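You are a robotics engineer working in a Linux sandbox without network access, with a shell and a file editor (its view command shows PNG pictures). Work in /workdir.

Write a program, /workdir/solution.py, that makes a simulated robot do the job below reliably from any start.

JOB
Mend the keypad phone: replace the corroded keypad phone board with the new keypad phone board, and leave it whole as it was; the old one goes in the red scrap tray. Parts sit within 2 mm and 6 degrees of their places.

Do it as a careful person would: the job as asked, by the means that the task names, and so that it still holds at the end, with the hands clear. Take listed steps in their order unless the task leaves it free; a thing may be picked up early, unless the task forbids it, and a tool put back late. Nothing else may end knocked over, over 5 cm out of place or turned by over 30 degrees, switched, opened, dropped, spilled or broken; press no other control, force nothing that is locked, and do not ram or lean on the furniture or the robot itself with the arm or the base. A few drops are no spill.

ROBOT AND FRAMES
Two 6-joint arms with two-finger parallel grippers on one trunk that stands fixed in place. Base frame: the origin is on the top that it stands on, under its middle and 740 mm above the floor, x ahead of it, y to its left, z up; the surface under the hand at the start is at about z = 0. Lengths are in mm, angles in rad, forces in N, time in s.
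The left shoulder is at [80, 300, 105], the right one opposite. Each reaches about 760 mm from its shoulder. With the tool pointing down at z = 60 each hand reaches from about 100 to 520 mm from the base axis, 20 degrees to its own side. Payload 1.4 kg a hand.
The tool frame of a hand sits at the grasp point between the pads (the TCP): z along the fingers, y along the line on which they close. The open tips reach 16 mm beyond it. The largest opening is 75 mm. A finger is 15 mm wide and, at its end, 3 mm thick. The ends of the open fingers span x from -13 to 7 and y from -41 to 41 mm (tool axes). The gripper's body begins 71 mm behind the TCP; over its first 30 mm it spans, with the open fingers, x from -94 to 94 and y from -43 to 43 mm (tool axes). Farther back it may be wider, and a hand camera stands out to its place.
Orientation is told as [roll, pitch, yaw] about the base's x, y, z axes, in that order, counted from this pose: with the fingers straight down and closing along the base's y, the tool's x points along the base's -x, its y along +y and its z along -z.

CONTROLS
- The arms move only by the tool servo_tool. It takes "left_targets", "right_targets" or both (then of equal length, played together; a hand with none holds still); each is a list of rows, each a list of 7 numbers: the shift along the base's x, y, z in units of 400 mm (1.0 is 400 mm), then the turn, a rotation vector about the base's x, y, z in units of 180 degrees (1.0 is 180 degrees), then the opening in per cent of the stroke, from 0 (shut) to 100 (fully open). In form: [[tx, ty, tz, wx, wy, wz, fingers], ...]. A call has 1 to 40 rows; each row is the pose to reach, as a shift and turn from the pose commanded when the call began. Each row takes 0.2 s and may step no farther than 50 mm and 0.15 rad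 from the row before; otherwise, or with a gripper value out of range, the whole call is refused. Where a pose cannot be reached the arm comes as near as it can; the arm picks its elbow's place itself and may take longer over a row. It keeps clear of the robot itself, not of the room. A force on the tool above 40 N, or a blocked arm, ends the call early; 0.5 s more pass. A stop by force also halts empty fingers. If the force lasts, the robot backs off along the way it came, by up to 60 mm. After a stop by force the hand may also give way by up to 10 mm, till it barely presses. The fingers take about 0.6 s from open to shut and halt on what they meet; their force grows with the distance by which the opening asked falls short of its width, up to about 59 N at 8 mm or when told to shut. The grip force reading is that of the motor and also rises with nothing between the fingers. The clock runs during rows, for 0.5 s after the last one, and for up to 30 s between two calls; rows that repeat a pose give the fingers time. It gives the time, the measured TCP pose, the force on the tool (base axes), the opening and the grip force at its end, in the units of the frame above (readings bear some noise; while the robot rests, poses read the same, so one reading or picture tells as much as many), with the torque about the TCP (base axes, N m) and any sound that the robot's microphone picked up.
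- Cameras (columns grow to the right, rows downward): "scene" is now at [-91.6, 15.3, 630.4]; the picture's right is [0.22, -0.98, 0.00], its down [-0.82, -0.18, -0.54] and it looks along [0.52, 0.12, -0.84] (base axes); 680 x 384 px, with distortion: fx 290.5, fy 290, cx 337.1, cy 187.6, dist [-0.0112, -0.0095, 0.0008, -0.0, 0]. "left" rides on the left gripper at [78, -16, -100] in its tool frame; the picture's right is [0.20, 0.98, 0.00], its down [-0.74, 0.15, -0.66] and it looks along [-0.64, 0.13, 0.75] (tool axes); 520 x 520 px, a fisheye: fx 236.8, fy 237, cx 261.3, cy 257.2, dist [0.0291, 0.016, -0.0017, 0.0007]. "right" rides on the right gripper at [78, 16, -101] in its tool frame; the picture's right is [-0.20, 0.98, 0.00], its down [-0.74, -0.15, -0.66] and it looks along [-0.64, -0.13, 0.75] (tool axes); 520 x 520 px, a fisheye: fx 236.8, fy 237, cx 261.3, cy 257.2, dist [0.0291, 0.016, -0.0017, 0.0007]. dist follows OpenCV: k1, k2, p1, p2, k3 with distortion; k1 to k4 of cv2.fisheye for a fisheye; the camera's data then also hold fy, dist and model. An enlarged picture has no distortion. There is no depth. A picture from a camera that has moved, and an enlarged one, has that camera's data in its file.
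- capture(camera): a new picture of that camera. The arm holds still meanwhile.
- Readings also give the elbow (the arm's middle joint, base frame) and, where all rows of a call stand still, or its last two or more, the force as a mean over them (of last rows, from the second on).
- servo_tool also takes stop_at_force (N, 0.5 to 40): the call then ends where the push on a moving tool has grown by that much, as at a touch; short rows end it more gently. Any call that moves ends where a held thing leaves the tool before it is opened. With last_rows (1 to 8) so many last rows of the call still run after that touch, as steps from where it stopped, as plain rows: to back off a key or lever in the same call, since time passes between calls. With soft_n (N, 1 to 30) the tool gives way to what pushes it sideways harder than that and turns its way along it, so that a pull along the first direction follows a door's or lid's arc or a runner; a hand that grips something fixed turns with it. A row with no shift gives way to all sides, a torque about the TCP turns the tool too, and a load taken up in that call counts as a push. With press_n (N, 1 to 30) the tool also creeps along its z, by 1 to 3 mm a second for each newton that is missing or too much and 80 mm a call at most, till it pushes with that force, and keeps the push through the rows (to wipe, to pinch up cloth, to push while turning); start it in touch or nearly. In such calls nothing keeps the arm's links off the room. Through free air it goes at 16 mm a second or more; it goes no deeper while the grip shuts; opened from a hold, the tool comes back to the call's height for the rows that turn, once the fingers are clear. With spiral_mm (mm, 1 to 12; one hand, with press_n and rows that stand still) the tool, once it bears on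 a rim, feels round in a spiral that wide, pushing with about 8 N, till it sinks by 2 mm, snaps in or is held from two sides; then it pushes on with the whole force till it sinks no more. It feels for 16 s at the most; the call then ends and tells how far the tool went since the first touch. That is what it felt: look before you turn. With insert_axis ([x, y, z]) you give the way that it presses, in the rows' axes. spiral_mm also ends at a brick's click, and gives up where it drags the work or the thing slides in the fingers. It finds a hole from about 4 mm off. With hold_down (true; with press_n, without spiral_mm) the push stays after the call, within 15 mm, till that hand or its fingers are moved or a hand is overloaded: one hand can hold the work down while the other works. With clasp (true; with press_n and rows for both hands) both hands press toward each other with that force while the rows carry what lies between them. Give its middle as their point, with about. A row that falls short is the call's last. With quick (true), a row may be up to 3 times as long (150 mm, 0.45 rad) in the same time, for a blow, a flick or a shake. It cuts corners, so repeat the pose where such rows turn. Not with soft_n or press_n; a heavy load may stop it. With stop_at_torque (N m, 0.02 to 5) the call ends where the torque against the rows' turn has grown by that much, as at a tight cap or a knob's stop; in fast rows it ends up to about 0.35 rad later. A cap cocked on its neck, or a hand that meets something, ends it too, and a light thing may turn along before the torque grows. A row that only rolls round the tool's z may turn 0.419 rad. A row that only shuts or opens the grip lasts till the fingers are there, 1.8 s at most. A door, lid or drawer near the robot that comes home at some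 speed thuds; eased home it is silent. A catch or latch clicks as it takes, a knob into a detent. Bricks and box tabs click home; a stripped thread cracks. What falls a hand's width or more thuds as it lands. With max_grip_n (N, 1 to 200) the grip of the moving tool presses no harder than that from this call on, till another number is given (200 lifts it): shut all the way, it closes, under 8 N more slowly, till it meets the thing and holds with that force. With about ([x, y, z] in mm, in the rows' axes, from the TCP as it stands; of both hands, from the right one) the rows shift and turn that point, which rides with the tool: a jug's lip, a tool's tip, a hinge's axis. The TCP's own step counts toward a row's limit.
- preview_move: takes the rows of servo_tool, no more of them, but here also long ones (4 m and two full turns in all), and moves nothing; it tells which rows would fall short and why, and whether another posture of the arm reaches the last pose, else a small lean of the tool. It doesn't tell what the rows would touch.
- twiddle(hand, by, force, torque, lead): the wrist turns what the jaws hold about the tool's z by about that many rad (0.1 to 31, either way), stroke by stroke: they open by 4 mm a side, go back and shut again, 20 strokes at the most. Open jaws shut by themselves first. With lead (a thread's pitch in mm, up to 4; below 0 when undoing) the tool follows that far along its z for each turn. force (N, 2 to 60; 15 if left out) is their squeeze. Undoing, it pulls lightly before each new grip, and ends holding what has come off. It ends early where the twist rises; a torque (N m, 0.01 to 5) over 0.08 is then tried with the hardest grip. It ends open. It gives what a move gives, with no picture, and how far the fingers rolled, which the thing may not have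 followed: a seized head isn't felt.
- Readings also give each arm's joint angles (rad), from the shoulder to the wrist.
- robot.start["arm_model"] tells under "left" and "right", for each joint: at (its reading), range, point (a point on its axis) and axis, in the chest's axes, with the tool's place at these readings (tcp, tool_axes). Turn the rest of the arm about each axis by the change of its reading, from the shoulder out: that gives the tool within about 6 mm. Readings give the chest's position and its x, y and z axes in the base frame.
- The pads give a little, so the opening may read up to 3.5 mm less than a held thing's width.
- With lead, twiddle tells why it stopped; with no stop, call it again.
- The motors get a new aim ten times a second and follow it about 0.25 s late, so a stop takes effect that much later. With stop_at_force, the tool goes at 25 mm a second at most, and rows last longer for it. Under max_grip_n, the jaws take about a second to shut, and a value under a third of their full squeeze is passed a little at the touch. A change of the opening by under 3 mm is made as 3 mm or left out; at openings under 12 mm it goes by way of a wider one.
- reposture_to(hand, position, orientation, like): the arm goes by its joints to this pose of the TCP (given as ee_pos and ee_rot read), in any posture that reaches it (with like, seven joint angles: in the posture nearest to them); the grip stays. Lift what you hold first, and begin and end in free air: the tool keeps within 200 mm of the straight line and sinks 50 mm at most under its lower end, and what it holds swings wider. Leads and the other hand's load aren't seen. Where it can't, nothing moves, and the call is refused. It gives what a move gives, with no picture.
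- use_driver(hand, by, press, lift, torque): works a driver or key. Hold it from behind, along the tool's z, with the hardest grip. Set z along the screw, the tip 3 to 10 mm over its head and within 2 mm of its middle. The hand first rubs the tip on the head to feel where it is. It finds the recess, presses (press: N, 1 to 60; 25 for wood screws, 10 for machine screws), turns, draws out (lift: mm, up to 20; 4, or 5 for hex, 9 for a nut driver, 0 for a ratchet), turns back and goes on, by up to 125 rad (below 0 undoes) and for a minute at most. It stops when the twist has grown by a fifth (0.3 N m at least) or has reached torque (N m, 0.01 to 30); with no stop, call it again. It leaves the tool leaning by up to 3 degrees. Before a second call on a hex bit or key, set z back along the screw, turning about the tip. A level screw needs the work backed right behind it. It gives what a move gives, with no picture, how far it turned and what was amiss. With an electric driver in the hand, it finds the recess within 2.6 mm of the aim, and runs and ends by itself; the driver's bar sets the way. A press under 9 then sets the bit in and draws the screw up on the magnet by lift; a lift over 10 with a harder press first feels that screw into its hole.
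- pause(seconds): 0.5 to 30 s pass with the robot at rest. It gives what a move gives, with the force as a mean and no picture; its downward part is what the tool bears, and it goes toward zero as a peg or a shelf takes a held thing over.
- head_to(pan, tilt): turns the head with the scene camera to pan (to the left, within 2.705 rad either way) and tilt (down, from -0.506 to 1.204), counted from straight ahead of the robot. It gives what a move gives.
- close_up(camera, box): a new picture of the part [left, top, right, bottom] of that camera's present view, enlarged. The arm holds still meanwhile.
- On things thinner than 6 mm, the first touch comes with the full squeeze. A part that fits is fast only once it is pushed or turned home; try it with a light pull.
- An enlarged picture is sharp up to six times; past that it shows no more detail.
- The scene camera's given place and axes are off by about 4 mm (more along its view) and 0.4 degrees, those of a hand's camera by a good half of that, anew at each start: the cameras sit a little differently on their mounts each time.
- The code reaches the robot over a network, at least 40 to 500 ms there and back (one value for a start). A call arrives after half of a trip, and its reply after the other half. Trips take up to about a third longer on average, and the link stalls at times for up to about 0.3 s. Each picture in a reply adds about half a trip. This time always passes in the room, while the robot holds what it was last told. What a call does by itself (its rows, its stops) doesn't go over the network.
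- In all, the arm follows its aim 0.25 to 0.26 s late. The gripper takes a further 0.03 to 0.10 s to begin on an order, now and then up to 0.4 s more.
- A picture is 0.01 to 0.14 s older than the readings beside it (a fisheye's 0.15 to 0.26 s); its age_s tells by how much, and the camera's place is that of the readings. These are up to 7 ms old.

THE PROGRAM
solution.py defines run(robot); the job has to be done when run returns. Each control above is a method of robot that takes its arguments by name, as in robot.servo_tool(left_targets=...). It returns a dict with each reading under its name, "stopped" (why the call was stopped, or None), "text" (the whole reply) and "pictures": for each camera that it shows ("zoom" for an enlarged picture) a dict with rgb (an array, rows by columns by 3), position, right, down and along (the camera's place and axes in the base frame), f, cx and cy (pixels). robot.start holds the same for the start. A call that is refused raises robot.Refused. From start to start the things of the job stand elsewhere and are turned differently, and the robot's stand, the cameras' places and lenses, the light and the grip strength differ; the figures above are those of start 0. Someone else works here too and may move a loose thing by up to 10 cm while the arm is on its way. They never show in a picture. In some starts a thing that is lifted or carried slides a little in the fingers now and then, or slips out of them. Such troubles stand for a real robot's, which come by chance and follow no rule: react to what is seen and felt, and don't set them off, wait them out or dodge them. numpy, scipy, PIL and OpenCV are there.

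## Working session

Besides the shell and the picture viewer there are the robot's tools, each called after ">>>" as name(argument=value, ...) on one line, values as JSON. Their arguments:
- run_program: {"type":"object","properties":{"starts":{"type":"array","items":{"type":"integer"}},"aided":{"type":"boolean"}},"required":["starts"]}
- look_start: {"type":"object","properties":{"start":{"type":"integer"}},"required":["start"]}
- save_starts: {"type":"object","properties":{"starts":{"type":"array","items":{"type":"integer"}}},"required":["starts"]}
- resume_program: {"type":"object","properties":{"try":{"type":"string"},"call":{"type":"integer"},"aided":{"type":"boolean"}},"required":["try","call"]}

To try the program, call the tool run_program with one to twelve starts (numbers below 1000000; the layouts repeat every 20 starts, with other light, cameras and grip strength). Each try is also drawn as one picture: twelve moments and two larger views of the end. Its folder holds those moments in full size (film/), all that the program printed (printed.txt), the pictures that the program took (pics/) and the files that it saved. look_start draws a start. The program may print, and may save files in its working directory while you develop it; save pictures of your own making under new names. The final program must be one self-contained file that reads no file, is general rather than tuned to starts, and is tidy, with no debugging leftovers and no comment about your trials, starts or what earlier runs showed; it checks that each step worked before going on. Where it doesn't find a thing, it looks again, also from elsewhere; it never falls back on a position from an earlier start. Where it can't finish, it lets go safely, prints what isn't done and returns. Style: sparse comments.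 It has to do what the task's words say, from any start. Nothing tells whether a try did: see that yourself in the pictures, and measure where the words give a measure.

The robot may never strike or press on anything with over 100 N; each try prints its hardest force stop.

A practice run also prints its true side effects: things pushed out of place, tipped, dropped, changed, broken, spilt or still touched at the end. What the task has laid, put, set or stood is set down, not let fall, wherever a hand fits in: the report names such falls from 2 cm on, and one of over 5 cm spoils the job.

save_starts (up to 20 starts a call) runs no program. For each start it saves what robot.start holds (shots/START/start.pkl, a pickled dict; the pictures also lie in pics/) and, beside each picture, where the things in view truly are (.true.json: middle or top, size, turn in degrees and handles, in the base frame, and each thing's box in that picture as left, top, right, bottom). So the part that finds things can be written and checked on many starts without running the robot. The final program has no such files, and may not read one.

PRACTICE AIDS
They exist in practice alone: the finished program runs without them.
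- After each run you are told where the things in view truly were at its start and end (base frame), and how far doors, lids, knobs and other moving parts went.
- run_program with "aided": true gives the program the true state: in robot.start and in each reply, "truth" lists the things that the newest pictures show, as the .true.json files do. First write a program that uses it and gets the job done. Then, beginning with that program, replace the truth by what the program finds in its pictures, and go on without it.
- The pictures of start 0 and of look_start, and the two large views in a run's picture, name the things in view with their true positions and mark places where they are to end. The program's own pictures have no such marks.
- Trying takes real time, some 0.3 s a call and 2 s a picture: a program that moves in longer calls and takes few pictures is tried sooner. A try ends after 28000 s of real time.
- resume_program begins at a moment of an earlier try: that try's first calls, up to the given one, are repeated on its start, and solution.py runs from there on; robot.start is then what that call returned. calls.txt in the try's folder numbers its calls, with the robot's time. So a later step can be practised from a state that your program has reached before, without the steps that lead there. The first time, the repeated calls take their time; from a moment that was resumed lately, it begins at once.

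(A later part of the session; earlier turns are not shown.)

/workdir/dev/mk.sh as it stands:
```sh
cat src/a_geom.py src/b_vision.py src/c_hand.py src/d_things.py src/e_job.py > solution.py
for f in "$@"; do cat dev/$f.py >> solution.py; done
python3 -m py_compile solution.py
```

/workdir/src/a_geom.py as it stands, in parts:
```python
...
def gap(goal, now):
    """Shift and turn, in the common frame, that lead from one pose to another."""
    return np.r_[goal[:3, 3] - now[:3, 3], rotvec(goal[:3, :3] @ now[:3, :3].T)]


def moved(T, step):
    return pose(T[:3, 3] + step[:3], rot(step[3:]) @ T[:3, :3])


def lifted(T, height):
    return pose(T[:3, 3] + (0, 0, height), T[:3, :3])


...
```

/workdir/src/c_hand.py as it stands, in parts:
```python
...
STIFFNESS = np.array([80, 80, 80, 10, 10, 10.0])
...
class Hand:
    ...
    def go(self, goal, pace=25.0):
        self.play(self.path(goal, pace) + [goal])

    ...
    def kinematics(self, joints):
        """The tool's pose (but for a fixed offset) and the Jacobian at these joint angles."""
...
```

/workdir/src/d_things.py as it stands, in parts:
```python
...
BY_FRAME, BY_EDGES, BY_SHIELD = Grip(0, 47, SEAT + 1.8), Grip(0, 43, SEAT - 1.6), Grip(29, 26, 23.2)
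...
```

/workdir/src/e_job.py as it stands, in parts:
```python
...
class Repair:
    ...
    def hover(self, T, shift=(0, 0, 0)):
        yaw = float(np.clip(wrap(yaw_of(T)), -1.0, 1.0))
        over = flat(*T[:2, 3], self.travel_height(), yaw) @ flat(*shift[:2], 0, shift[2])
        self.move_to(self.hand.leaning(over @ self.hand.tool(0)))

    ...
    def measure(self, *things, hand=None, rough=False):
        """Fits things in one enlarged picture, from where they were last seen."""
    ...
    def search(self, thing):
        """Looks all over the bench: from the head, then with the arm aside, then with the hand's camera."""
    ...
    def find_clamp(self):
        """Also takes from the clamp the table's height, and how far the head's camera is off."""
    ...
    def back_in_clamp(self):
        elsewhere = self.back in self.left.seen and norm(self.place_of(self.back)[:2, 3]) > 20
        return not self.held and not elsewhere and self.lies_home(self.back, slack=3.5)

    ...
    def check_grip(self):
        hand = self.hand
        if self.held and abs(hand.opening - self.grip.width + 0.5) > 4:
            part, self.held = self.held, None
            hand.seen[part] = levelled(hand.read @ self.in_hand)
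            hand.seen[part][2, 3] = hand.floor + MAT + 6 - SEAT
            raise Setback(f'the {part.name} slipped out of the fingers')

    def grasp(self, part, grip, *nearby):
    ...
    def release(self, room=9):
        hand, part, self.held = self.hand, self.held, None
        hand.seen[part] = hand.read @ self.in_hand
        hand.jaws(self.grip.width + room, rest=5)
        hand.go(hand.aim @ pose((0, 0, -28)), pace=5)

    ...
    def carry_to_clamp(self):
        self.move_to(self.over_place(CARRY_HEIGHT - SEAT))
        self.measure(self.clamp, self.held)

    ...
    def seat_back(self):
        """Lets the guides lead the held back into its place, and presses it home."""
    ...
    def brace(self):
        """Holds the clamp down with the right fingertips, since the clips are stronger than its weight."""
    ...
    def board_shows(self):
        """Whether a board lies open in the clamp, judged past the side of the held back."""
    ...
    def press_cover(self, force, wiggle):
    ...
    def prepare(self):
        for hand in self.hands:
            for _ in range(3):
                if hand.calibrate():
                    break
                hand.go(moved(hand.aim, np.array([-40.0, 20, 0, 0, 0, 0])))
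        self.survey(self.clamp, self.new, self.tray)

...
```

```bash
cd /workdir; cat > dev/s1.py <<'E'
import glob,re,os
for f in sorted(glob.glob('runs/*/trace.txt')):
    L=open(f).read().splitlines(); out=[]; cur=None
    for i,l in enumerate(L):
        if '> pull' in l: cur=dict(f=0,h=[])
        elif cur is not None and '  pull ' in l:
            m=re.search(r'\[\s*(\S+)\s+(\S+)\s+(\S+?)\s*\]$',l); cur['f']=max(cur['f'],-float(m.group(3)))
        elif cur is not None and 'HEARD' in l: cur['h'].append(str(l.count('pop')))
        elif cur is not None and 'shows' in l and '!' not in l:
            out.append(f"{'F' if 'True' in l else 'S'}{cur['f']:.0f}p{'+'.join(cur['h'])}"); cur=None
        elif 'left the tool' in l and 'STOPPED' in l:
            step=[x for x in L[:i] if re.search(r'> (open_phone|lay_aside|scrap_old|fit_new|close_phone)',x)][-1].split('> ')[1][:5]
            out.append('slip:'+step)
    print(f.split('/')[1],' '.join(out))
E
python3 dev/s1.py; for f in x1 x2 x3 x4 x5; do echo "== $f"; head -c 1800 dev/$f.py; done
```

```text
022_start15 F14p1+1
024_start12 F16p1+1
024_start15 F14p1+1+1
025_start1 
025_start15 
025_start4 
025_start7 
026_start1 
026_start15 
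026_start4 
026_start7 
028_start12 
028_start15 
028_start4 slip:scrap
028_start7 
029_start0 
029_start1 
029_start15 
029_start2 
029_start3 
029_start4 
030_start1 
030_start10 
030_start11 
030_start3 
030_start5 
030_start6 
030_start8 
030_start9 
031_start107 
031_start112 
031_start113 
031_start114 
031_start116 
031_start117 slip:lay_a
031_start118 
031_start119 
032_start10 
== x1

np.set_printoptions(precision=1, suppress=True, linewidth=200)
import re
def run(robot):
    L=Hand(robot,'left'); R=Hand(robot,'right')
    def bp(C,y,z,tilt=45,mix=.3,X=-4):
        tips=apply(C,(X,y,z)); away=tips-R.model['point'][0]
        sw=mix*wrap(math.atan2(away[1],away[0])-math.pi/2-yaw_of(C))
        return pose(tips,C[:3,:3]@rot((0,0,sw))@rot((math.radians(tilt),0,0))@DOWN)@pose((0,0,-TIP))
    def miss(H): g=gap(H.aim,H.read); return np.r_[g[:3],np.degrees(g[3:])]
    C=flat(365,90,0,math.radians(53))
    R.travel(bp(C,-50,85),90); print('A',miss(R),R.stopped,R.joints)
    R.go(bp(C,-50,70)); print('B',miss(R),R.stopped,R.joints)
    for C in (flat(363,74,50,math.radians(53)),flat(402,68,50,math.radians(-38)),flat(409,55,50,math.radians(20))):
        R.go(bp(C,-90,40)); print('C',miss(R))
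        for XL,lean in ((18,0),(18,10),(0,0),(0,10)):
            G=C@pose((XL,0,24),rot((0,-math.radians(lean),0))@DOWN)@pose((0,0,-TIP))
            if not L.reaches(G,0): print('no reach',XL,lean); continue
            L.grip=46; L.settle(G,2,2); out=[]
            for tilt,mix in ((45,.3),(45,0),(52,.3),(52,0)):
                ys=list(range(-50,10,2))
                rows=[[*map(float,gap(bp(C,y,18.5,tilt,mix),R.aim)/np.repeat([400,math.pi],3)),0] for y in ys]
                t=robot.preview_move(right_targets=rows)['text']
                m=re.search(r'row (\d+)',t)
                out.append((tilt,mix,ys[int(m.group(1))-1] if m else None,'other' in t))
            print(round(math.degrees(yaw_of(C))),XL,lean,out,L.stopped)
    print(t[:600])
== x2

class X(Repair):
    XR,TILT,XL=-2,45,21
    def brace_pose(self, y, z, x=None):
        clamp = self.right.seen[self.clamp]
        tips = apply(clamp, (self.XR if x is None else x, y, z))
        away = tips - self.right.model['point'][0]
        askew = wrap(math.atan2(away[1], away[0]) - math.pi / 2 - yaw_of(clamp))
        swivel = np.clip(min(-0.3,0.3*askew), askew - 0.26, askew + 1.0)
        axes = clamp[:3, :3] @ rot((0, 0, swivel)) @ rot((math.radians(self.TILT), 0, 0)) @ DOWN
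        return pose(tips, axes) @ pose((0, 0, -TIP))
    def near(self,H,D):
        hand=self.right
        for y, z, within in ((-36, 25, 1.0), (-31, 21, 0.8)):
            hand.settle(self.brace_pose(y, z), within,3); self.measure(hand, self.clamp)
        touch = moved(hand.aim, gap(self.brace_pose(-25, 19), hand.read))
        axes = hand.seen[self.clamp][:3, :3]
        a=hand.bent(touch,axes@(0,4,-2)); b=hand.bent(touch,axes@(0,H,-D))
        hand.play(hand.path(touch, 2) + hand.path(a,3,touch)+ hand.shake(a, 0.7, 6)+hand.path(b,4,a)+hand.shake(b,0.7,8))
        f=axes.T@STATE['right']; self.measure(hand,self.clamp)
        return apply(inv(hand.seen[self.clamp])@hand.read,(0,0,16)).round(1).tolist(), f.round().astype(int).tolist()
    def what(s):
        r=s.robot.close_up(camera='left',box=[150,60,370,280]); t={x['name'][:8]:x for x in r['truth'] if 'centre' in x}
        return ' '.join(f"{k[-3:]}{t[k]['centre'][2]:.0f}/{t[k]['tilt']}" for k in ('blue fro','black mi','blue bat') if k in t)
    def run(self):
        L,R=self.left,self.right
        L.calibrate(); R.calibrate(); self.survey(self.clamp); self.find_clamp(); L.seen[self.back]=L.seen[self.clamp]
        self.move_to(PARK['left'])
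        R.seen[self.clamp] = levelled(L.seen[self.clamp]); R.seen[self.clamp][2, 3] === x3

np.set_printoptions(precision=2, suppress=True, linewidth=200)
import pickle
def run(robot):
    H=Hand(robot,'left',[]); rng=np.random.default_rng(1); LOG=[]
    base=flat(380,90,60,-0.5)@pose((0,0,0),DOWN)
    H.travel(base,80)
    def play(tag,poses):
        H.play(poses); LOG.append((tag,H.aim.copy(),H.read.copy(),H.joints.copy()))
    def err(g): m=gap(g,H.read); return max(abs(m)*EVEN)
    J=H.kinematics(H.joints)[1]
    # slow sweep of all joints
    for a in list(np.arange(0,24,2))+list(np.arange(24,-24,-2))+list(np.arange(-24,1,2)):
        play('sweep',[moved(base,J@np.ones(6)*a*1e-3)])
    out={}
    for k in range(4):
        g=moved(base,np.r_[rng.normal(size=3)*6,rng.normal(size=3)*.02]); e=[]
        play('int',H.path(g,4)+[g])
        for i in range(16):
            e.append(err(g))
            if e[-1]<0.25: break
            play('int',[moved(H.aim,gap(g,H.read))])
        print('int',np.round(e,1))
    for size in (1,1.6,2.4):
        ms=[]
        for k in range(6):
            g=moved(base,np.r_[rng.normal(size=3)*3,rng.normal(size=3)*.01])
            play(f'sh{size}',H.path(g,4)+H.shake(g,size,int(14*size))); ms.append(gap(g,H.read)*EVEN)
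        print('shake',size,np.std(ms,0))
    pickle.dump((LOG,H.model),open('log.pkl','wb'))
== x4

class X(Repair):
    def tug(self,kind):
        hand=self.left; start,level=hand.aim,hand.read[2,3]; axes=hand.seen[self.clamp][:3,:3]; o=[]
        px,py,fx,fy=dict(G=(20,0,.3,0),g=(-20,0,-.3,0),H=(0,12,0,.3),h=(0,-12,0,-.3),C=(30,0,0,0))[kind]
        for f in np.arange(4,27,1.0):
            r=STATE['last']; F=axes.T@np.array(r['left_wrist_force']); M=axes.T@np.array(r['left_moment']); z=hand.read[2,3]
            hand.go(hand.bent(start,axes@(fx*f,fy*f,f),(-px,py,13))); self.check_grip()
            h=STATE['last'].get('heard')
            T_('  tug',kind,f,(hand.read[2,3]-level).round(1),(axes.T@hand.force).round(1),(axes.T@np.array(STATE['last']['left_moment'])).round(2))
            if h: o.append(f"{f:.0f}{''.join(w.strip()[0] for w in str(h).split(','))}")
            if hand.read[2,3]>level+9: break
        j=inv(hand.seen[self.clamp])@hand.read@self.in_hand
        hand.go(lifted(start,34),pace=6)
        return f"{kind} {' '.join(o)} F{F.round().astype(int).tolist()} M{(100*M).round().astype(int).tolist()} j{deg(j).round().astype(int).tolist()}".replace(', ',',')
    def run(self):
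        L=self.left; self.prepare(); self.find_clamp(); self.lean+=math.radians(4); self.back_in_clamp(); self.brace()
        self.hover(L.seen[self.clamp])
        for kind in 'GgHhCGgHhG':
            try:
                self.measure(L,self.clamp,self.back); self.grasp(self.back,self.clamp)
                s=self.tug(kind); print(s,end=' '); self.board_shows(); print('%.1f'%deg(self.tool(self.back.bite)@self.in_hand)[4],end=' ')
                self.carry_to_clamp(); L.snaps=0; self.seat_back(); self.release(); self.press_cover(30); print('sn',L.snaps)
            except Setback as e:
                print(e)
                with suppress(Setback): self.recover()
           == x5

# fault injection: the robot itself lets go of a part once, at a chosen moment
import os
class X(Repair):
    FAULTS=[]
    def drop(self,tag,shift=(0,0,0),yaw=0):
        if tag not in self.FAULTS or not self.held: return
        self.FAULTS.remove(tag); L=self.left; T_('DROP',tag); print('DROP',tag)
        L.go(moved(L.aim,np.r_[shift,0,0,yaw])); g=L.grip
        L.play([L.aim]*4+[L.aim]*6,[62]*4+[0]*6) if False else (L.jaws(62,rest=4),L.go(lifted(L.aim,14)),L.jaws(0,rest=6))
        self.check_grip()
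    def find(self,thing):
        if self.held is self.old and thing is self.tray:
            self.drop('old_clamp',(6,14,0),0.2); self.drop('old_mat',(0,-115,10),0.2)
        if self.held is self.new and thing is self.clamp: self.drop('new_mat',(-20,90,0),0.3)
        return Repair.find(self,thing)
    def line_up(self,h,w):
        if self.held is self.new: self.drop('new_clamp',(-8,-10,-8),-0.15)
        if self.held is self.back: self.drop('back_clamp',(10,-12,-6),0.25)
        return Repair.line_up(self,h,w)
    def free_spot(self):
        self.drop('back_open',(0,20,0),0.1)
        return Repair.free_spot(self)
def _run(robot):
    r=X(robot); r.FAULTS=['old_mat','new_mat','back_open'] if round(robot.start['left_ee_pos'][0]*10)%2 else ['old_clamp','new_clamp','back_clamp']
    r.FAULTS=['old_mat','new_mat','back_open','old_clamp','new_clamp','back_clamp']; r.run()Traceback (most recent call last):
  File "/workdir/dev/s1.py", line 12, in <module>
    step=[x for x in L[:i] if re.search(r'> (open_phone|lay_aside|scrap_old|fit_new|close_phone)',x)][-1].split('> ')[1][:5]
         ~~~~~~~~~~~~~~~~~~~~~~~~~~~~~~~~~~~~~~~~~~~~~~~~~~~~~~~~~~~~~~~~~~~~~~~~~~~~~~~~~~~~~~~~~~~~^^^^
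IndexError: list index out of range
```

```bash
cd /workdir; cat > dev/s1.py <<'E'
import glob,re,os,sys
for f in sorted(glob.glob('runs/*/trace.txt')):
    if f[5:8]<sys.argv[1]: continue
    L=open(f).read().splitlines(); out=[]; cur=None; step='?'
    for i,l in enumerate(L):
        m=re.search(r'> (open_phone|lay_aside|scrap_old|fit_new|close_phone)',l)
        if m: step=m.group(1)[:5]
        if '> pull' in l or ('> grasp back' in l and step=='open_') : cur=dict(f=0,h=[])
        elif cur is not None and '  pull ' in l:
            m=re.search(r'\[\s*(\S+)\s+(\S+)\s+(\S+?)\s*\]$',l)
            if m: cur['f']=max(cur['f'],-float(m.group(3)))
        elif cur is not None and 'HEARD' in l: cur['h'].append(str(l.count('pop')))
        elif cur is not None and 'shows' in l and '!' not in l:
            out.append(f"{'F' if 'True' in l else 'S'}{cur['f']:.0f}p{'+'.join(cur['h'])}"); cur=None
        elif 'left the tool' in l and 'STOPPED' in l:
            out.append('slip:'+step)
    print(f.split('/')[1],' '.join(out))
E
python3 dev/s1.py 028; cat runs/032_*/printed.txt runs/033_*/printed.txt | cut -c1-900 | head -40; sed -n 20,60p dev/x2.py
```

```text
028_start12 F10p1+1
028_start15 S9p1
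028_start4 S9p1 slip:scrap
028_start7 S11p1
029_start0 S14p1+1
029_start1 S6p1
029_start15 S12p1
029_start2 F11p1+1
029_start3 F7p1
029_start4 S10p1+1
030_start1 S10p1+1
030_start10 S9p1
030_start11 F12p1+1
030_start3 F6p2
030_start5 F12p1+1
030_start6 F12p1
030_start8 F8p1
030_start9 F14p1+1
031_start107 F12p1
031_start112 F11p1+1
031_start113 S15p1+1
031_start114 S14p1+1 S0p S13p2
031_start116 S12p1+1
031_start117 S16p1 slip:lay_a
031_start118 S11p1+1
031_start119 S12p1+1
032_start10 
032_start114 slip:? slip:close
032_start13 
032_start7 
033_start10 
033_start114 
033_start4 
033_start7 
034_start0 F20p1+1 slip:scrap
034_start3 F10p1
034_start7 S17p1 S0p F19p1
035_start114 F20p1+1
035_start117 S17p1 F17p1+1
035_start200 S13p1 S17p2 F12p1
035_start201 F19p1 slip:fit_n slip:close
035_start202 slip:open_ S0p F12p1+1 slip:scrap slip:fit_n
035_start204 F14p1
035_start207 F16p1
035_start215 F16p2+0
036_start202 
037_start202 
038_start202 
039_start304 S16p1 F13p1
039_start306 slip:open_ F0p
039_start307 F16p1+1
039_start309 F16p1
039_start313 F10p1 slip:lay_a slip:scrap slip:scrap
039_start318 S11p1 F17p1
040_start304 S15p1 F15p2+0
040_start306 F11p1
040_start313 F10p1 slip:lay_a
040_start323 F11p1
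040_start329 S17p1 S18p1+1 S18p1+1 S17p1 S16p1 F16p2+0
040_start330 F13p1
040_start331 F12p1
040_start335 F16p2
B 18p F[1,0,-15] M[2,9,0] S 0.1 sn 1
A 13p F[-3,3,-16] M[-16,-5,-3] S -0.4 sn 1
B 20pp F[0,-1,-17] M[7,6,1] S 0.3 sn 2
C 18p F[1,1,-17] M[0,16,1] F 0.3 sn 1
B 20pp F[-1,0,-18] M[4,8,0] S 0.5 sn 2
D 8p 17p F[5,-4,-16] M[7,10,1] S -0.5 sn 2
B 20p F[0,0,-19] M[6,15,-1] S -0.3 sn 1
E 17pp F[-8,1,-15] M[0,18,0] F 1.1 sn 1
B 20p F[2,-1,-18] M[8,10,-5] S 0.2 sn 1
c 17p F[3,-2,-14] M[28,9,-4] S 0.1 sn 1
STOP 61 stopped in row 6 (left hand): the held thing left the tool; the commanded pose is now the 
a move of the left arm was cut short
the back of the phone slipped out of the fingers; trying again
A 5p 17p F[-2,1,-13] M[-21,-16,-4] S -1.8 sn 2
B 13p 18p F[0,-1,-16] M[1,5,-1] S 0.0 sn 2
C 19p F[-1,1,-17] M[-3,14,4] F 0.4 sn 1
B 11p 20p F[-3,2,-17] M[-2,8,8] S -0.2 sn 2
D 22p F[-1,-1,-18] M[-1,2,-5] S -0.0 sn 1
STOP 429 stopped in row 2 (left hand): the held thing left the tool; the commanded pose is now the 
a move of the left arm was cut short
the back of the phone slipped out of the fingers; trying again
E 18p F[-9,0,-16] M[-4,25,-6] F 0.1 sn 1
B 18p F[-2,1,-16] M[0,7,-1] S -0.6 sn 1
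c 17p F[1,0,-14] M[14,-4,-3] S 0.0 sn 1
B 16p F[0,0,-14] M[1,10,1] F 0.0 sn 1
A 6p 10p F[-3,1,-11] M[-13,-21,4] S -0.7 sn 2
B 20p F[-2,1,-18] M[-3,0,2] F -0.5 sn 1
C 18p F[-3,1,-16] M[-1,5,5] F -0.4 sn 1
B 19p F[0,0,-16] M[1,9,-5] F -0.5 sn 1
D 18p F[-1,-1,-16] M[-7,7,-1] F -0.2 sn 1
B 21p F[0,-1,-18] M[-3,2,-5] F 0.5 sn 1
E 17p F[-6,-1,-15] M[0,32,2] F 0.5 sn 1
B 21p F[0,-1,-17] M[8,4,-2] F -0.3 sn 1
c 20p F[2,-1,-17] M[5,-2,0] F -0.6 sn 1
B 19pp F[0,0,-16] M[1,1,1] S 0.2 sn 2
A 8p 10p F[-3,-1,-13] M[18,-21,0] S -0.5 sn 2
B 20pp F[-2,-1,-19] M[2,6,0] F -0.2 sn 1
C 19pp F[-2,-1,-17] M[4,8,3] F 0.1 sn 1
B 19pp F[-3,0,-19] M[1,-4,1] F 0.2 sn 1
D 22p F[1,0,-18] M[-2,1,1] S 0.1 sn 1
        f=axes.T@STATE['right']; self.measure(hand,self.clamp)
        return apply(inv(hand.seen[self.clamp])@hand.read,(0,0,16)).round(1).tolist(), f.round().astype(int).tolist()
    def what(s):
        r=s.robot.close_up(camera='left',box=[150,60,370,280]); t={x['name'][:8]:x for x in r['truth'] if 'centre' in x}
        return ' '.join(f"{k[-3:]}{t[k]['centre'][2]:.0f}/{t[k]['tilt']}" for k in ('blue fro','black mi','blue bat') if k in t)
    def run(self):
        L,R=self.left,self.right
        L.calibrate(); R.calibrate(); self.survey(self.clamp); self.find_clamp(); L.seen[self.back]=L.seen[self.clamp]
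        self.move_to(PARK['left'])
        R.seen[self.clamp] = levelled(L.seen[self.clamp]); R.seen[self.clamp][2, 3] = 0
        R.travel(self.brace_pose(-40, 90, -30), 90); self.glance(R, self.clamp, R.seen[self.clamp]); self.measure(R, self.clamp, rough=True)
        R.grip=0; R.settle(self.brace_pose(-50,35),2); self.measure(R,self.clamp)
        self.hover(L.seen[self.clamp]); self.measure(L,self.clamp,self.back); self.grasp(self.back,self.XL,self.clamp)
        for k in range(5):
          try:
            b=self.near(8,11)
            start,level=L.aim,L.read[2,3]; self.sounds.clear(); o=[]
            for h in range(9,58,3):
                n=len(self.sounds); f=-STATE['left'][2]; z=L.read[2,3]-level; L.go(lifted(start,h))
                if self.sounds[n:]: o.append(f"h{h}f{f:.0f}z{z:.0f}"+''.join(x[0] for x in self.sounds[n:]))
                if L.read[2,3]>level+12: break
            w=self.what(); print(*b,' '.join(o),'|',w,end=' ')
            R.go(self.brace_pose(-50,35),pace=4); print('|',self.what()[:9],end=' ')
          except Stop:
            R.note(STATE['last']); R.aim=R.read.copy(); L.note(STATE['last']); L.aim=L.read.copy()
            R.go(self.brace_pose(-50,35),pace=4)
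          self.stack=self.old.top
          for j in range(2):
            with suppress(Setback): self.measure(L,self.clamp,self.back); break
            self.raise_by(10)
          self.line_up(19,1.5); self.line_up(12.5,0.8); self.sounds.clear(); self.sink(14); self.press(28); self.stack=self.back.top
          self.measure(L,self.clamp,self.back); print(self.sounds,self.what())
def _run(robot): X(robot).run()
```

```bash
cd /workdir; for d in runs/032_* runs/033_*; do echo == $d; cat $d/printed.txt | cut -c1-200 | grep -v "^STOP\|a move of\|slipped" ; done | tail -62
```

```text
C 18p F[-3,1,-16] M[-1,5,5] F -0.4 sn 1
B 19p F[0,0,-16] M[1,9,-5] F -0.5 sn 1
D 18p F[-1,-1,-16] M[-7,7,-1] F -0.2 sn 1
B 21p F[0,-1,-18] M[-3,2,-5] F 0.5 sn 1
E 17p F[-6,-1,-15] M[0,32,2] F 0.5 sn 1
B 21p F[0,-1,-17] M[8,4,-2] F -0.3 sn 1
c 20p F[2,-1,-17] M[5,-2,0] F -0.6 sn 1
== runs/032_start7
B 19pp F[0,0,-16] M[1,1,1] S 0.2 sn 2
A 8p 10p F[-3,-1,-13] M[18,-21,0] S -0.5 sn 2
B 20pp F[-2,-1,-19] M[2,6,0] F -0.2 sn 1
C 19pp F[-2,-1,-17] M[4,8,3] F 0.1 sn 1
B 19pp F[-3,0,-19] M[1,-4,1] F 0.2 sn 1
D 22p F[1,0,-18] M[-2,1,1] S 0.1 sn 1
B 20p F[1,0,-19] M[1,6,1] S 0.1 sn 1
E 17p F[0,2,-13] M[2,21,-3] F 0.2 sn 1
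B 10p 17p F[0,0,-15] M[20,4,-4] S 0.1 sn 2
c 21pp F[2,1,-18] M[5,-4,1] F -0.3 the back has not gone between the guides
== runs/033_start10
G 17p F[-3,0,-15] M[-1,25,4] j[41,-19,35,-6,-9,1] S 0.4 sn 1
g 15p 16p F[6,-1,-13] M[9,-8,-5] j[-32,1,28,-1,5,-1] S -0.2 sn 2
H 20p F[0,-5,-18] M[-14,8,10] j[-7,28,37,3,-1,0] F -0.4 sn 1
h 15pp F[-2,4,-14] M[15,-1,5] j[7,-30,37,-10,-4,-1] F 0.0 sn 1
C 17p F[5,-4,-13] M[1,33,-1] j[14,-13,38,-5,-6,0] F -0.3 sn 1
G 12p 20p F[-5,0,-18] M[10,28,-3] j[45,-22,49,-7,-12,1] F 0.6 sn 2
g 9p 18p F[5,-1,-16] M[17,-14,-3] j[-34,-1,34,-2,6,-1] S -0.6 sn 2
H 13p 21pp F[0,-6,-17] M[-16,10,10] j[-8,28,37,3,-1,0] F 0.2 sn 2
h 17p 18p F[1,4,-16] M[28,7,-5] j[6,-33,41,-9,-3,-1] F -0.5 sn 2
G 16p F[-4,1,-15] M[5,32,2] j[37,-17,42,-7,-10,1] F -0.0 sn 1
== runs/033_start114
G 17p F[-4,0,-16] M[-1,22,5] j[47,-16,53,-5,-14,0] F -0.3 sn 1
g 17pp F[4,0,-15] M[3,-15,-3] j[-31,2,29,-2,5,0] F 0.0 sn 1
H 20p F[2,-5,-16] M[-21,6,14] j[1,27,48,3,-5,1] F -3.6 sn 1
h 15p F[-2,4,-14] M[17,-1,0] j[11,-33,47,-8,-6,-1] F -0.1 sn 1
C 14p 19p F[-6,3,-18] M[-2,9,4] j[20,-11,53,-4,-9,0] F 0.0 the back has not gone between the guides
G 15p 18p F[-7,1,-17] M[-2,25,5] j[56,-14,60,-5,-17,1] F 0.2 sn 2
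g 18p F[4,-1,-16] M[5,-20,-2] j[-41,2,42,-2,5,-1] F 0.2 sn 1
H 20p F[-1,-5,-17] M[-11,7,18] j[-2,29,47,4,-4,1] F -0.0 sn 1
h 16p F[-1,5,-13] M[21,-30,2] j[10,-34,47,-9,-6,-1] F 0.1 the back has not gone between the guides
G 16p 18p F[-4,0,-14] M[-3,27,-4] j[49,-16,51,-5,-14,1] F 0.1 sn 2
== runs/033_start4
G 14p F[-3,0,-12] M[-1,21,0] j[4,-2,11,0,-1,0] S 0.1 sn 1
g 9p F[2,-1,-7] M[14,-21,1] j[-5,-3,9,-1,1,0] F 0.5 sn 1
H 21p F[1,-6,-17] M[-36,3,10] j[-12,29,32,4,2,0] F 0.1 sn 1
h 17p F[1,5,-14] M[2,6,1] j[1,-19,19,-5,0,0] F -0.5 sn 1
C 15p F[0,0,-13] M[11,26,5] j[6,-17,30,-5,-2,0] F -0.1 sn 1
G 17p F[-3,0,-14] M[0,30,3] j[27,-22,28,-5,-6,1] F 0.3 sn 2
g 12p 17p F[5,-1,-13] M[-1,-16,1] j[-31,-15,37,-6,7,-2] F -0.4 sn 2
H 20p F[0,-6,-15] M[-23,4,1] j[-9,24,24,4,2,0] F -0.4 sn 1
h 6p 20p F[0,8,-16] M[5,-7,-4] j[3,-40,44,-10,-1,-1] F 0.1 sn 2
G 16p F[-3,0,-13] M[0,30,9] j[24,-19,29,-6,-5,1] F -0.3 sn 1
== runs/033_start7
G 17p F[-5,-1,-15] M[2,21,2] j[52,11,38,2,-13,-1] S 0.2 sn 1
g 20p F[6,1,-16] M[-4,-23,9] j[-46,-5,36,0,7,1] F -0.4 sn 1
H 20p F[-3,-6,-19] M[-14,-8,2] j[15,38,49,9,-7,2] F 0.2 sn 1
h 15p F[0,4,-12] M[18,11,0] j[0,-19,23,-5,-3,0] F 0.1 sn 1
C 18p F[-1,0,-15] M[7,12,0] j[21,6,38,1,-8,0] F 0.3 sn 1
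G 18p F[-5,0,-15] M[10,12,-3] j[50,11,41,3,-13,-1] F 0.4 sn 2
g 20pp F[5,0,-17] M[-2,-23,5] j[-47,-5,36,0,7,0] F -0.0 sn 2
H 20pp F[2,-5,-16] M[-21,5,9] j[8,32,37,8,-5,1] F 0.2 sn 1
h 15p F[1,5,-12] M[20,10,-2] j[-3,-18,17,-4,-1,0] F 0.1 sn 1
G 16p F[-3,0,-14] M[8,23,-2] j[45,11,35,3,-12,0] F 0.3 sn 1
```

```bash
cd /workdir; grep -n "pull\|HEARD\|shows" runs/040_start329/trace.txt | cut -c1-120 | awk '/> pull/{print; next} /HEARD/{print prev; print; next} /shows/{print} {prev=$0}' | head -70
```

```text
27:[28 64s] > pull
42:[43 83s]   pull 33.7 42.1 [  3.1  -4.5 -16.7]
43:[44 84s] HEARD pop
47:[47 86s] shows False
47:[47 86s] shows False
59:[59 122s] HEARD snap
88:[91 203s] > pull
96:[99 213s]   pull 21.8 41.2 [  0.9  -1.  -12. ]
97:[100 214s] HEARD pop
104:[106 222s]   pull 34.6 41.8 [ -2.6  -0.1 -18.3]
105:[107 223s] HEARD pop
109:[110 225s] shows False
109:[110 225s] shows False
121:[122 261s] HEARD snap
109:[110 225s] shows False
124:[124 265s] HEARD snap
151:[152 333s] > pull
162:[163 347s]   pull 32.6 41.2 [ -1.3   3.3 -15.2]
163:[164 348s] HEARD pop
165:[165 350s]   pull 38.0 41.1 [ -7.4   6.9 -18.5]
166:[166 351s] HEARD pop
170:[169 353s] shows False
170:[169 353s] shows False
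183:[183 393s] HEARD snap
170:[169 353s] shows False
186:[185 398s] HEARD snap
214:[219 486s] > pull
227:[232 502s]   pull 30.4 41.3 [  1.8  -4.4 -16.7]
228:[233 503s] HEARD pop
232:[236 505s] shows False
232:[236 505s] shows False
246:[255 561s] HEARD snap
276:[288 644s] > pull
289:[301 660s]   pull 31.6 40.8 [ -0.4  -1.1 -16.1]
290:[302 661s] HEARD pop
294:[305 663s] shows False
294:[305 663s] shows False
307:[319 704s] HEARD snap
294:[305 663s] shows False
308:[320 706s] HEARD pop
294:[305 663s] shows False
311:[321 708s] HEARD snap
338:[350 782s] > pull
350:[362 797s]   pull 35.1 41.8 [ -2.9   4.1 -16.3]
351:[363 798s] HEARD pop, pop
352:[363 798s]   pull 5.6 73.9 [0.3 1.3 0.1]
353:[364 800s] HEARD snap
356:[366 800s] shows True
356:[366 800s] shows True
525:[549 1220s] HEARD snap
```

```bash
cd /workdir; for d in runs/025_* runs/026_* runs/027_*; do echo == $d; cat $d/printed.txt | cut -c1-200 | head -12 ; done
```

```text
== runs/025_start1
[-26.2, -26.1, 19.4] [-2.0, -7.0, 11.0] 7 3p {'fro': (31.0, 2), ' mi': (35.0, 2)} CRASH on.py", line 1136, in run
    self.stack=self.old.top; self.measure(L,self.clamp,self.back)
                             ~~~~~~~~~~~~^^^^^^^^^^^^^^^^^^^^^^^^
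  File "solution.py", line 1052, in g
    try: r=f(s,*a,**k)
           ~^^^^^^^^^^
  File "solution.py", line 660, in measure
    raise Setback(f'the {thing.name} is not where it was')
<run_path>.Setback: the phone clamp is not where it was

== runs/025_start15
[-26.2, -27.1, 19.0] [-0.0, -7.0, 12.0] 5 3p {'fro': (31.0, 2), ' mi': (35.0, 2)} ['snap']
[-25.8, -27.1, 19.0] [0.0, -7.0, 10.0] 6 1p {'fro': (22.0, 0), ' mi': (44.0, 0)} ['snap']
[-26.3, -26.8, 19.0] [1.0, -6.0, 11.0] 8 5p 1 {'fro': (49.0, 2), ' mi': (53.0, 2)} ['snap']
[-25.8, -27.1, 19.0] [-0.0, -8.0, 10.0] 7 2p {'fro': (22.0, 0), ' mi': (43.0, 0)} ['snap']
[-25.9, -26.8, 19.1] [4.0, -7.0, 10.0] 8 3p {'fro': (34.0, 2), ' mi': (38.0, 2)} ['snap']
== runs/025_start4
[-25.2, -26.1, 19.2] [-1.0, -6.0, 12.0] 8 2p {'fro': (35.0, 3), ' mi': (39.0, 3)} []
[-24.9, -25.9, 19.3] [0.0, -6.0, 12.0] 5 1 {'fro': (38.0, 0), ' mi': (42.0, 0)} ['snap']
[-25.7, -26.2, 19.3] [0.0, -8.0, 11.0] 5 2p {'fro': (22.0, 0), ' mi': (44.0, 0)} ['snap']
[-25.7, -26.1, 19.3] [-2.0, -8.0, 11.0] 7 8p 2 {'fro': (49.0, 3), ' mi': (53.0, 3)} ['snap']
[-25.4, -26.3, 19.2] [-2.0, -7.0, 10.0] 6 0p {'fro': (22.0, 0), ' mi': (43.0, 0)} []
== runs/025_start7
[-25.4, -25.5, 19.0] [-0.0, -6.0, 12.0] 7 12 1p {'fro': (50.0, 1), ' mi': (54.0, 1)} ['snap']
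STOP 69 stopped in row 3 (right hand): the force on the tool passed its limit at 40 N (the reading
CRASH ~~~~~~~^^
  File "solution.py", line 1132, in run
    n=len(self.sounds); L.play(L.path(lifted(start,h),4)); o.append(f"{-STATE['left'][2]:.0f}"+''.join(x[0] for x in self.sounds[n:]))
                        ~~~~~~^^^^^^^^^^^^^^^^^^^^^^^^^^^
  File "solution.py", line 373, in play
    raise Stop(f'a move of the {self.side} arm was cut short')
<run_path>.Stop: a move of the left arm was cut short

== runs/026_start1
[-2.6, -25.0, 19.7] [-1, -8, 10] h15f8z1p | fro22/0  mi38/0 bat44/0 | fro22/0   [] fro22/0  mi27/1 bat33/1
[-2.7, -24.1, 20.3] [-1, -7, 10]  | fro22/0  mi42/1 bat47/1 | fro22/0   ['snap'] fro22/0  mi26/0 bat31/0
[-1.9, -25.0, 19.7] [-1, -7, 10] h33f14z3p h36f13z3ps | fro30/8  mi34/8 bat40/8 | fro53/7   ['snap'] fro22/0  mi26/0 bat31/0
[-3.4, -25.1, 19.6] [0, -6, 10] h12f6z0p | fro22/0  mi39/0 bat45/0 | fro22/0   ['snap'] fro22/0  mi26/0 bat31/0
[-2.4, -25.1, 19.8] [0, -8, 10] h30f14z2p h33f15z2p h39f13z6s | fro29/7  mi33/7 bat39/6 | fro55/5   ['pop', 'snap'] fro22/0  mi26/0 bat32/1
== runs/026_start15
[-3.7, -26.2, 19.2] [2, -8, 10] h18f9z0p h24f12z1p h27f11z3s h36f12z6p | fro23/3  mi49/3 bat55/3 | fro23/0   ['snap'] fro22/0  mi27/1 bat33/1
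[-3.3, -26.2, 19.2] [1, -8, 10]  | fro22/0  mi40/2 bat46/2 | fro22/0   ['snap'] fro22/0  mi26/0 bat31/0
[-2.6, -26.2, 19.1] [-1, -6, 8] h18f9z1p h30f13z2p | fro28/6  mi32/6 bat43/3 | fro44/6   ['snap'] fro22/0  mi26/0 bat33/1
[-2.4, -26.2, 19.2] [-1, -6, 10] h27f14z2p | fro22/0  mi50/1 bat57/0 | fro22/0   ['snap'] fro22/0  mi26/0 bat33/1
[-2.5, -26.2, 19.2] [1, -7, 10] h27f13z1p | fro29/8  mi34/8 bat45/3 | fro42/9   ['snap'] fro22/0  mi26/0 bat33/1
== runs/026_start4
[-2.5, -25.3, 19.7] [0, -7, 11] h15f8z1p | fro22/0  mi40/0 bat46/0 | fro22/0   ['snap'] fro22/0  mi26/0 bat31/0
[-1.4, -25.3, 19.7] [-2, -7, 10] h21f11z2p h30f12z2p | fro30/8  mi34/8 bat45/3 | fro48/8   ['snap'] fro22/0  mi26/0 bat33/1
[-1.4, -25.2, 19.4] [1, -7, 10] h27f13z2p | fro22/0  mi47/1 bat54/1 | fro22/0   ['snap'] fro22/0  mi26/0 bat33/1
[-2.1, -25.2, 19.5] [-2, -7, 9] h30f13z2p | fro29/7  mi33/7 bat46/3 | fro43/8   ['snap'] fro22/0  mi26/0 bat33/1
[-2.1, -25.2, 19.4] [1, -7, 11] h24f11z2p | fro22/0  mi44/1 bat52/1 | fro22/0   ['snap'] fro22/0  mi26/0 bat33/1
== runs/026_start7
[-1.2, -23.7, 19.1] [0, -5, 8] h15f5z0p h30f14z1p | fro22/0  mi51/1 bat57/1 | fro22/0   ['snap'] fro22/0  mi26/0 bat31/0
[-2.1, -23.8, 19.1] [-1, -5, 8] h36f16z2p | fro32/4  mi36/4 bat41/4 | fro53/5   ['snap'] fro22/0  mi26/0 bat31/0
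[-1.4, -23.7, 19.0] [0, -5, 9] h12f6z0p h33f15z2ps | fro22/0  mi45/0 bat51/1 | fro22/0   ['snap'] fro22/0  mi26/0 bat31/0
[-1.8, -23.7, 19.0] [-1, -6, 9] h12f5z0p h27f12z1p h39f15z5s | fro35/3  mi39/3 bat45/2 | fro57/2   ['snap'] fro22/0  mi26/0 bat31/0
[-1.9, -23.6, 18.9] [0, -5, 9] h12f7z0p h27f13z1p | fro22/0  mi39/1 bat44/1 | fro22/0   ['snap'] fro22/0  mi26/0 bat31/0
== runs/027_start12
int [1.8 1.  0.9 1.4 1.4 1.6 0.6 0.5 1.2 1.3 0.8 0.9 1.1 0.5 0.5 0.3]
int [1.3 1.1 0.8 0.7 0.7 0.5 1.6 2.1 1.6 1.5 0.7 1.1 1.3 0.6 1.2 0.9]
int [2.2 0.7 3.  1.6 0.6 1.2 1.6 1.5 1.  1.2 1.2 2.2 1.8 1.  1.  0.3]
int [1.2 1.  0.9 1.1 0.8 1.2 0.4 0.7 0.4 0.3 0.8 0.6 1.  1.1 0.8 1.2]
shake 1 [0.47 0.48 0.62 0.08 0.09 0.09]
shake 1.6 [0.46 0.46 0.61 0.09 0.1  0.13]
shake 2.4 [0.71 0.52 1.16 0.1  0.18 0.17]
== runs/027_start15
int [0.5 1.3 1.  2.6 2.4 2.7 1.4 0.9 1.8 1.1 1.  0.9 0.6 0.9 1.8 0.3]
int [2.1 0.9 0.6 1.7 1.  1.  1.3 0.3 0.4 0.4 0.3 1.2 1.2 0.9 0.5 1.2]
int [2.4 0.9 1.6 2.2 1.5 1.  0.9 0.7 0.6 0.8 0.4 0.5 0.3 0.2]
int [1.6 0.5 0.2]
shake 1 [0.39 0.51 0.78 0.07 0.16 0.15]
shake 1.6 [0.47 0.28 0.68 0.06 0.17 0.1 ]
shake 2.4 [0.62 0.28 0.92 0.09 0.15 0.08]
== runs/027_start9
int [0.8 0.5 0.4 0.9 0.3 0.3 0.6 0.7 0.8 0.5 0.5 0.7 1.  1.  1.1 1.5]
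int [1.6 0.3 0.8 0.8 0.3 0.4 1.1 1.3 1.1 0.4 0.2]
int [1.8 0.4 0.8 0.3 2.4 1.9 0.7 1.  1.6 0.5 0.5 0.5 0.4 0.9 1.  2.2]
int [0.9 0.9 1.1 1.5 1.5 0.9 0.5 0.4 0.3 0.3 0.3 0.3 0.7 1.4 1.  0.9]
shake 1 [0.23 0.37 0.55 0.08 0.12 0.05]
shake 1.6 [0.38 0.59 0.35 0.13 0.15 0.17]
shake 2.4 [0.52 0.39 0.89 0.07 0.18 0.12]
```

```bash
cd /workdir; cat > dev/x8.py <<'E'

class X(Repair):
    KINDS=dict(R=(0,0,25,0,0),r=(0,0,-25,0,0),Q=(0,0,60,0,0),q=(0,0,-60,0,0),P=(0,0,0,55,0),p=(0,0,0,-55,0),Y=(0,0,0,0,35),L=(0,.6,0,0,0),X=(.6,0,0,0,0))
    def wrench(self,start,F,M):
        hand=self.left; T,J=hand.kinematics(hand.joints)
        torque=J.T@np.r_[F,np.cross(T[:3,:3]@(0,0,20),F)+M]/1000
        return moved(start,gap(hand.kinematics(hand.joints+np.insert(torque/STIFFNESS,2,0))[0],T))
    def tug(self,kind):
        hand=self.left; start,level=hand.aim,hand.read[2,3]; axes=hand.seen[self.clamp][:3,:3]; o=[]
        fx,fy,*m=self.KINDS[kind]; pops=0
        for f in np.arange(3,27,1.25):
            r=STATE['last']; F=axes.T@np.array(r['left_wrist_force']); M=axes.T@np.array(r['left_moment']); z=hand.read[2,3]
            hand.go(self.wrench(start,axes@(fx*f,fy*f,f),axes@m*f)); self.check_grip()
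            h=STATE['last'].get('heard')
            T_('  tug',kind,f,(hand.read[2,3]-level).round(1),(axes.T@hand.force).round(1),(axes.T@np.array(STATE['last']['left_moment'])).round(2))
            if h: o.append(f"{f:.0f}{''.join(w.strip()[0] for w in str(h).split(','))}"); pops+=str(h).count('pop')-str(h).count('snap')
            if hand.read[2,3]>level+9: break
        hand.go(lifted(start,34),pace=6)
        return f"{kind} {' '.join(o)} F{F.round().astype(int).tolist()} M{(100*M).round().astype(int).tolist()}".replace(', ',','),pops
    def run(self):
        L=self.left; self.prepare(); self.find_clamp(); self.back_in_clamp(); self.brace()
        self.hover(L.seen[self.clamp])
        for kind in 'QqPYRrL':
            try:
                self.measure(self.clamp,self.back); self.grasp(self.back,BY_FRAME,self.clamp)
                s,pops=self.tug(kind); print(s,end=' '); self.board_shows()
                self.carry_to_clamp(); L.snaps=0; self.seat_back(); self.release()
                if L.snaps<pops: self.press_cover(32,0)
                print('sn',L.snaps)
            except Setback as e:
                print(e); return
def _run(robot): X(robot).run()
E
sh dev/mk.sh hook x8
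```

```text
(no output)
```

>>> run_program(starts=[329,402,200], aided=true)

```text
start 329: the program ran to its end; ended at 618 s after 300 calls; force stops 0; side effects: keypad base is still touched; picture: runs/042_start329/film.png
truly, at the start (base frame, mm): phone clamp middle [336.0, 150.0, 18.0], turned -70.0 degrees; new keypad phone board middle [322.0, 271.0, 15.0], turned -88.0 degrees; blue front shell middle [336.0, 150.0, 22.0], turned -70.0 degrees; black middle frame middle [336.0, 150.0, 26.0], turned -70.0 degrees; blue battery cover middle [336.0, 150.0, 31.0], turned -70.0 degrees; red scrap tray inside top [334.0, -169.0, 8.0], turned -88.0 degrees; red scrap tray middle [334.0, -169.0, 14.0], turned -88.0 degrees; water damage lesson board middle [347.0, 101.0, 7.0], turned -88.0 degrees; leaflet middle [642.0, 136.0, 133.0], turned -91.0 degrees
truly, at the end (base frame, mm): phone clamp middle [328.0, 161.0, 17.0], turned -69.0 degrees; new keypad phone board middle [322.0, 271.0, 15.0], turned -88.0 degrees; blue front shell middle [328.0, 161.0, 22.0], turned -69.0 degrees; black middle frame middle [328.0, 161.0, 26.0], turned -69.0 degrees; blue battery cover middle [328.0, 161.0, 31.0], turned -69.0 degrees; red scrap tray inside top [334.0, -169.0, 8.0], turned -88.0 degrees; water damage lesson board middle [346.0, 101.0, 7.0], turned -88.0 degrees; red scrap tray middle [334.0, -169.0, 14.0], turned -88.0 degrees; leaflet middle [642.0, 136.0, 133.0], turned -91.0 degrees
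Q 19p F[1,-4,-16] M[-15,24,0] S sn 1
q 13p 14p F[0,1,-13] M[25,-7,4] S sn 2
P 16p F[3,-2,-13] M[24,-10,-5] S sn 1
Y 18pp F[-1,0,-17] M[7,3,-45] S sn 2
R 20p F[1,-2,-18] M[6,13,-6] S sn 1
r 16p F[-1,0,-14] M[29,7,1] S sn 1
L 16p 19p F[2,-11,-15] M[-14,-4,6] F sn 2

start 402: the program ran to its end; ended at 638 s after 335 calls; force stops 0; side effects: keypad base is still touched; picture: runs/042_start402/film.png
truly, at the start (base frame, mm): phone clamp middle [387.0, 91.0, 18.0], turned -115.0 degrees; new keypad phone board middle [328.0, 335.0, 15.0], turned -89.0 degrees; blue front shell middle [387.0, 91.0, 22.0], turned -115.0 degrees; black middle frame middle [387.0, 91.0, 26.0], turned -115.0 degrees; blue battery cover middle [387.0, 91.0, 31.0], turned -115.0 degrees; red scrap tray inside top [337.0, -105.0, 8.0], turned -89.0 degrees; water damage lesson board middle [351.0, 166.0, 7.0], turned -89.0 degrees; red scrap tray middle [337.0, -105.0, 14.0], turned -89.0 degrees; leaflet middle [635.0, 150.0, 133.0], turned -90.0 degrees
truly, at the end (base frame, mm): phone clamp middle [388.0, 93.0, 17.0], turned -114.0 degrees; new keypad phone board middle [328.0, 336.0, 15.0], turned -89.0 degrees; blue front shell middle [388.0, 93.0, 22.0], turned -114.0 degrees; black middle frame middle [388.0, 93.0, 26.0], turned -114.0 degrees; blue battery cover middle [388.0, 93.0, 31.0], turned -114.0 degrees; red scrap tray inside top [338.0, -104.0, 8.0], turned -89.0 degrees; water damage lesson board middle [352.0, 166.0, 7.0], turned -89.0 degrees; red scrap tray middle [338.0, -104.0, 14.0], turned -89.0 degrees; leaflet middle [635.0, 150.0, 133.0], turned -90.0 degrees
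Q 13p F[-1,-1,-11] M[-30,13,-2] S sn 1
q 8p 12pp F[0,1,-10] M[34,5,1] F sn 2
P 19p F[5,0,-14] M[6,2,-9] F sn 1
Y 19pp F[0,0,-16] M[-2,4,-36] F sn 2
R 14p 22p F[-1,-1,-16] M[-11,5,1] F sn 2
r 16pp F[0,1,-13] M[14,0,1] F sn 1
L 9p 16p F[0,-7,-12] M[-19,10,-4] F sn 2

start 200: the program ran to its end; ended at 523 s after 304 calls; force stops 0; side effects: keypad base is still touched; picture: runs/042_start200/film.png
truly, at the start (base frame, mm): phone clamp middle [302.0, 92.0, 18.0], turned -109.0 degrees; new keypad phone board middle [332.0, 281.0, 15.0], turned -89.0 degrees; blue front shell middle [302.0, 92.0, 22.0], turned -109.0 degrees; black middle frame middle [302.0, 92.0, 26.0], turned -109.0 degrees; blue battery cover middle [302.0, 92.0, 31.0], turned -109.0 degrees; red scrap tray inside top [338.0, -159.0, 8.0], turned -89.0 degrees; red scrap tray middle [338.0, -159.0, 14.0], turned -89.0 degrees; water damage lesson board middle [354.0, 111.0, 7.0], turned -89.0 degrees; leaflet middle [640.0, 186.0, 133.0], turned -89.0 degrees
truly, at the end (base frame, mm): phone clamp middle [302.0, 95.0, 17.0], turned -107.0 degrees; new keypad phone board middle [332.0, 281.0, 15.0], turned -89.0 degrees; blue front shell middle [302.0, 95.0, 22.0], turned -107.0 degrees; black middle frame middle [302.0, 95.0, 26.0], turned -107.0 degrees; blue battery cover middle [302.0, 95.0, 31.0], turned -107.0 degrees; red scrap tray inside top [339.0, -159.0, 8.0], turned -89.0 degrees; water damage lesson board middle [355.0, 112.0, 7.0], turned -89.0 degrees; red scrap tray middle [339.0, -159.0, 14.0], turned -89.0 degrees; leaflet middle [640.0, 186.0, 133.0], turned -89.0 degrees
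Q 12p F[2,-1,-3] M[-10,-4,-6] S sn 1
q 10p 14p F[0,2,-11] M[22,-3,-6] S sn 1
P 18p F[2,0,-15] M[17,-26,-2] F sn 1
Y 18p 20p F[1,0,-16] M[-2,-1,-44] S sn 1
R 16p 17p F[1,0,-12] M[-6,-2,0] S sn 2
r 6p 16p F[-1,1,-13] M[13,-7,6] S sn 2
L 19p F[1,-8,-16] M[-36,-6,14] F sn 1
```

```bash
cd /workdir; cat > dev/s2.py <<'E'
import glob,re,numpy as np
for f in sorted(glob.glob('runs/*/trace.txt')):
    if f[5:8]<'031' or f[5:8] in('032','033','042'): continue
    prev=None; out=[]
    for l in open(f):
        if '> grasp' in l: prev=np.zeros(6); part=l.split('> grasp ')[1][:4]; first=True
        m=re.search(r'inhand \[([^\]]*)\]',l)
        if m and prev is not None:
            v=np.array(m.group(1).split(),float); d=v-prev
            if (abs(d[:3]).max()>1.5 or abs(d[3:]).max()>4): out.append(f"{part}{'*' if first else ''}{l.split()[0]}{d.round().astype(int).tolist()}".replace(' ',''))
            prev=v; first=False
        if 'left the tool' in l and 'STOPPED' in l: out.append('SLIP'+l.split()[0])
    if out: print(f.split('/')[1],' '.join(out))
E
python3 dev/s2.py; python3 - <<'E'
import json,glob
for f in sorted(glob.glob('/workdir/runs/040_start335/pics/*.json'))[-60:]:
    pass
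print(glob.glob('/workdir/runs/040_start335/*'))
E
grep -o "truth [a-z ]*" runs/040_start335/trace.txt | sort | uniq -c
```

```text
031_start112 back*[58[1,0,3,0,-2,0] back[179[0,0,-1,0,-5,0]
031_start114 back*[207[0,0,-6,0,0,0]
031_start116 back[178[0,0,-1,-1,-4,0]
031_start117 SLIP[66 back*[88[-3,0,2,0,2,-1] back[92[2,0,-3,1,-1,0]
034_start0 corr*[212[1,0,-2,-1,2,0] SLIP[213
034_start3 back*[44[-2,0,0,-1,0,0] corr*[153[2,0,-1,0,0,0] new*[217[1,0,-2,0,0,0]
035_start114 new[132[0,0,-2,-1,2,0]
035_start201 SLIP[153 SLIP[226
035_start202 SLIP[57 SLIP[197 SLIP[225
035_start215 corr*[95[0,0,-2,1,0,0]
039_start306 SLIP[46
039_start313 SLIP[69 corr*[160[-1,0,2,-2,4,0] SLIP[161 SLIP[198
040_start313 SLIP[78 new*[258[-2,0,0,0,0,-1]
040_start323 corr*[162[-2,0,-1,0,0,0]
040_start329 corr*[449[-1,0,-2,0,0,0]
040_start330 new*[244[-2,0,-2,2,0,0]
040_start335 back*[52[1,0,-8,-1,-3,0] back*[117[1,0,-4,0,0,0]
['/workdir/runs/040_start335/film', '/workdir/runs/040_start335/calls.txt', '/workdir/runs/040_start335/solution.py', '/workdir/runs/040_start335/trace.txt', '/workdir/runs/040_start335/printed.txt', '/workdir/runs/040_start335/pics', '/workdir/runs/040_start335/log.pkl', '/workdir/runs/040_start335/film.png']
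```

```bash
cd /workdir; cat dev/lib.py; python3 dev/see.py 2 1.2 040_335:135,138,156,172
```

```text
import sys,glob,pickle,json,time; sys.path.insert(0,'dev')
from geo import load,camT,rect,grid,save,back,proj,tf
for _f in ('src/a_geom.py','src/b_vision.py','src/c_hand.py','src/d_things.py'): exec(open(_f).read())
def overlay(p,T,shape,others=(),scale=1,col=(0,255,0),im=None):
    s=Shot(p); P=shape.points[shape.visible(inv(T)[:3,3],others)]
    if im is None: im=cv2.resize(p['rgb'],None,fx=scale,fy=scale,interpolation=cv2.INTER_CUBIC)
    for u,v in (s.project(apply(T,P))+0.5)*scale-0.5:
        if 0<=u<im.shape[1]-1 and 0<=v<im.shape[0]-1: cv2.circle(im,(int(round(u)),int(round(v))),0 if scale<1.5 else 1,col,-1)
    return im
def tile(ims,cols,f='pics/m.png'):
    h=max(i.shape[0] for i in ims); w=max(i.shape[1] for i in ims)
    W=np.zeros((h*((len(ims)+cols-1)//cols),w*min(cols,len(ims)),3),np.uint8)
    for k,i in enumerate(ims): W[k//cols*h:k//cols*h+i.shape[0],k%cols*w:k%cols*w+i.shape[1]]=i
    save(f,W)
def half(p):
    p=dict(p); p['cx']=p['cx']-.4; p['cy']=p['cy']-.4; return p
def tonepic(v):
    col=dict(orange=(255,120,0),gold=(200,200,0),green=(0,255,0),blue=(0,80,255),red=(255,0,0),mat=(90,90,90))
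    return sum(v.tones[k][...,None]*np.array(c) for k,c in col.items()).clip(0,255).astype(np.uint8)
np.set_printoptions(precision=2, suppress=True, linewidth=180)
```

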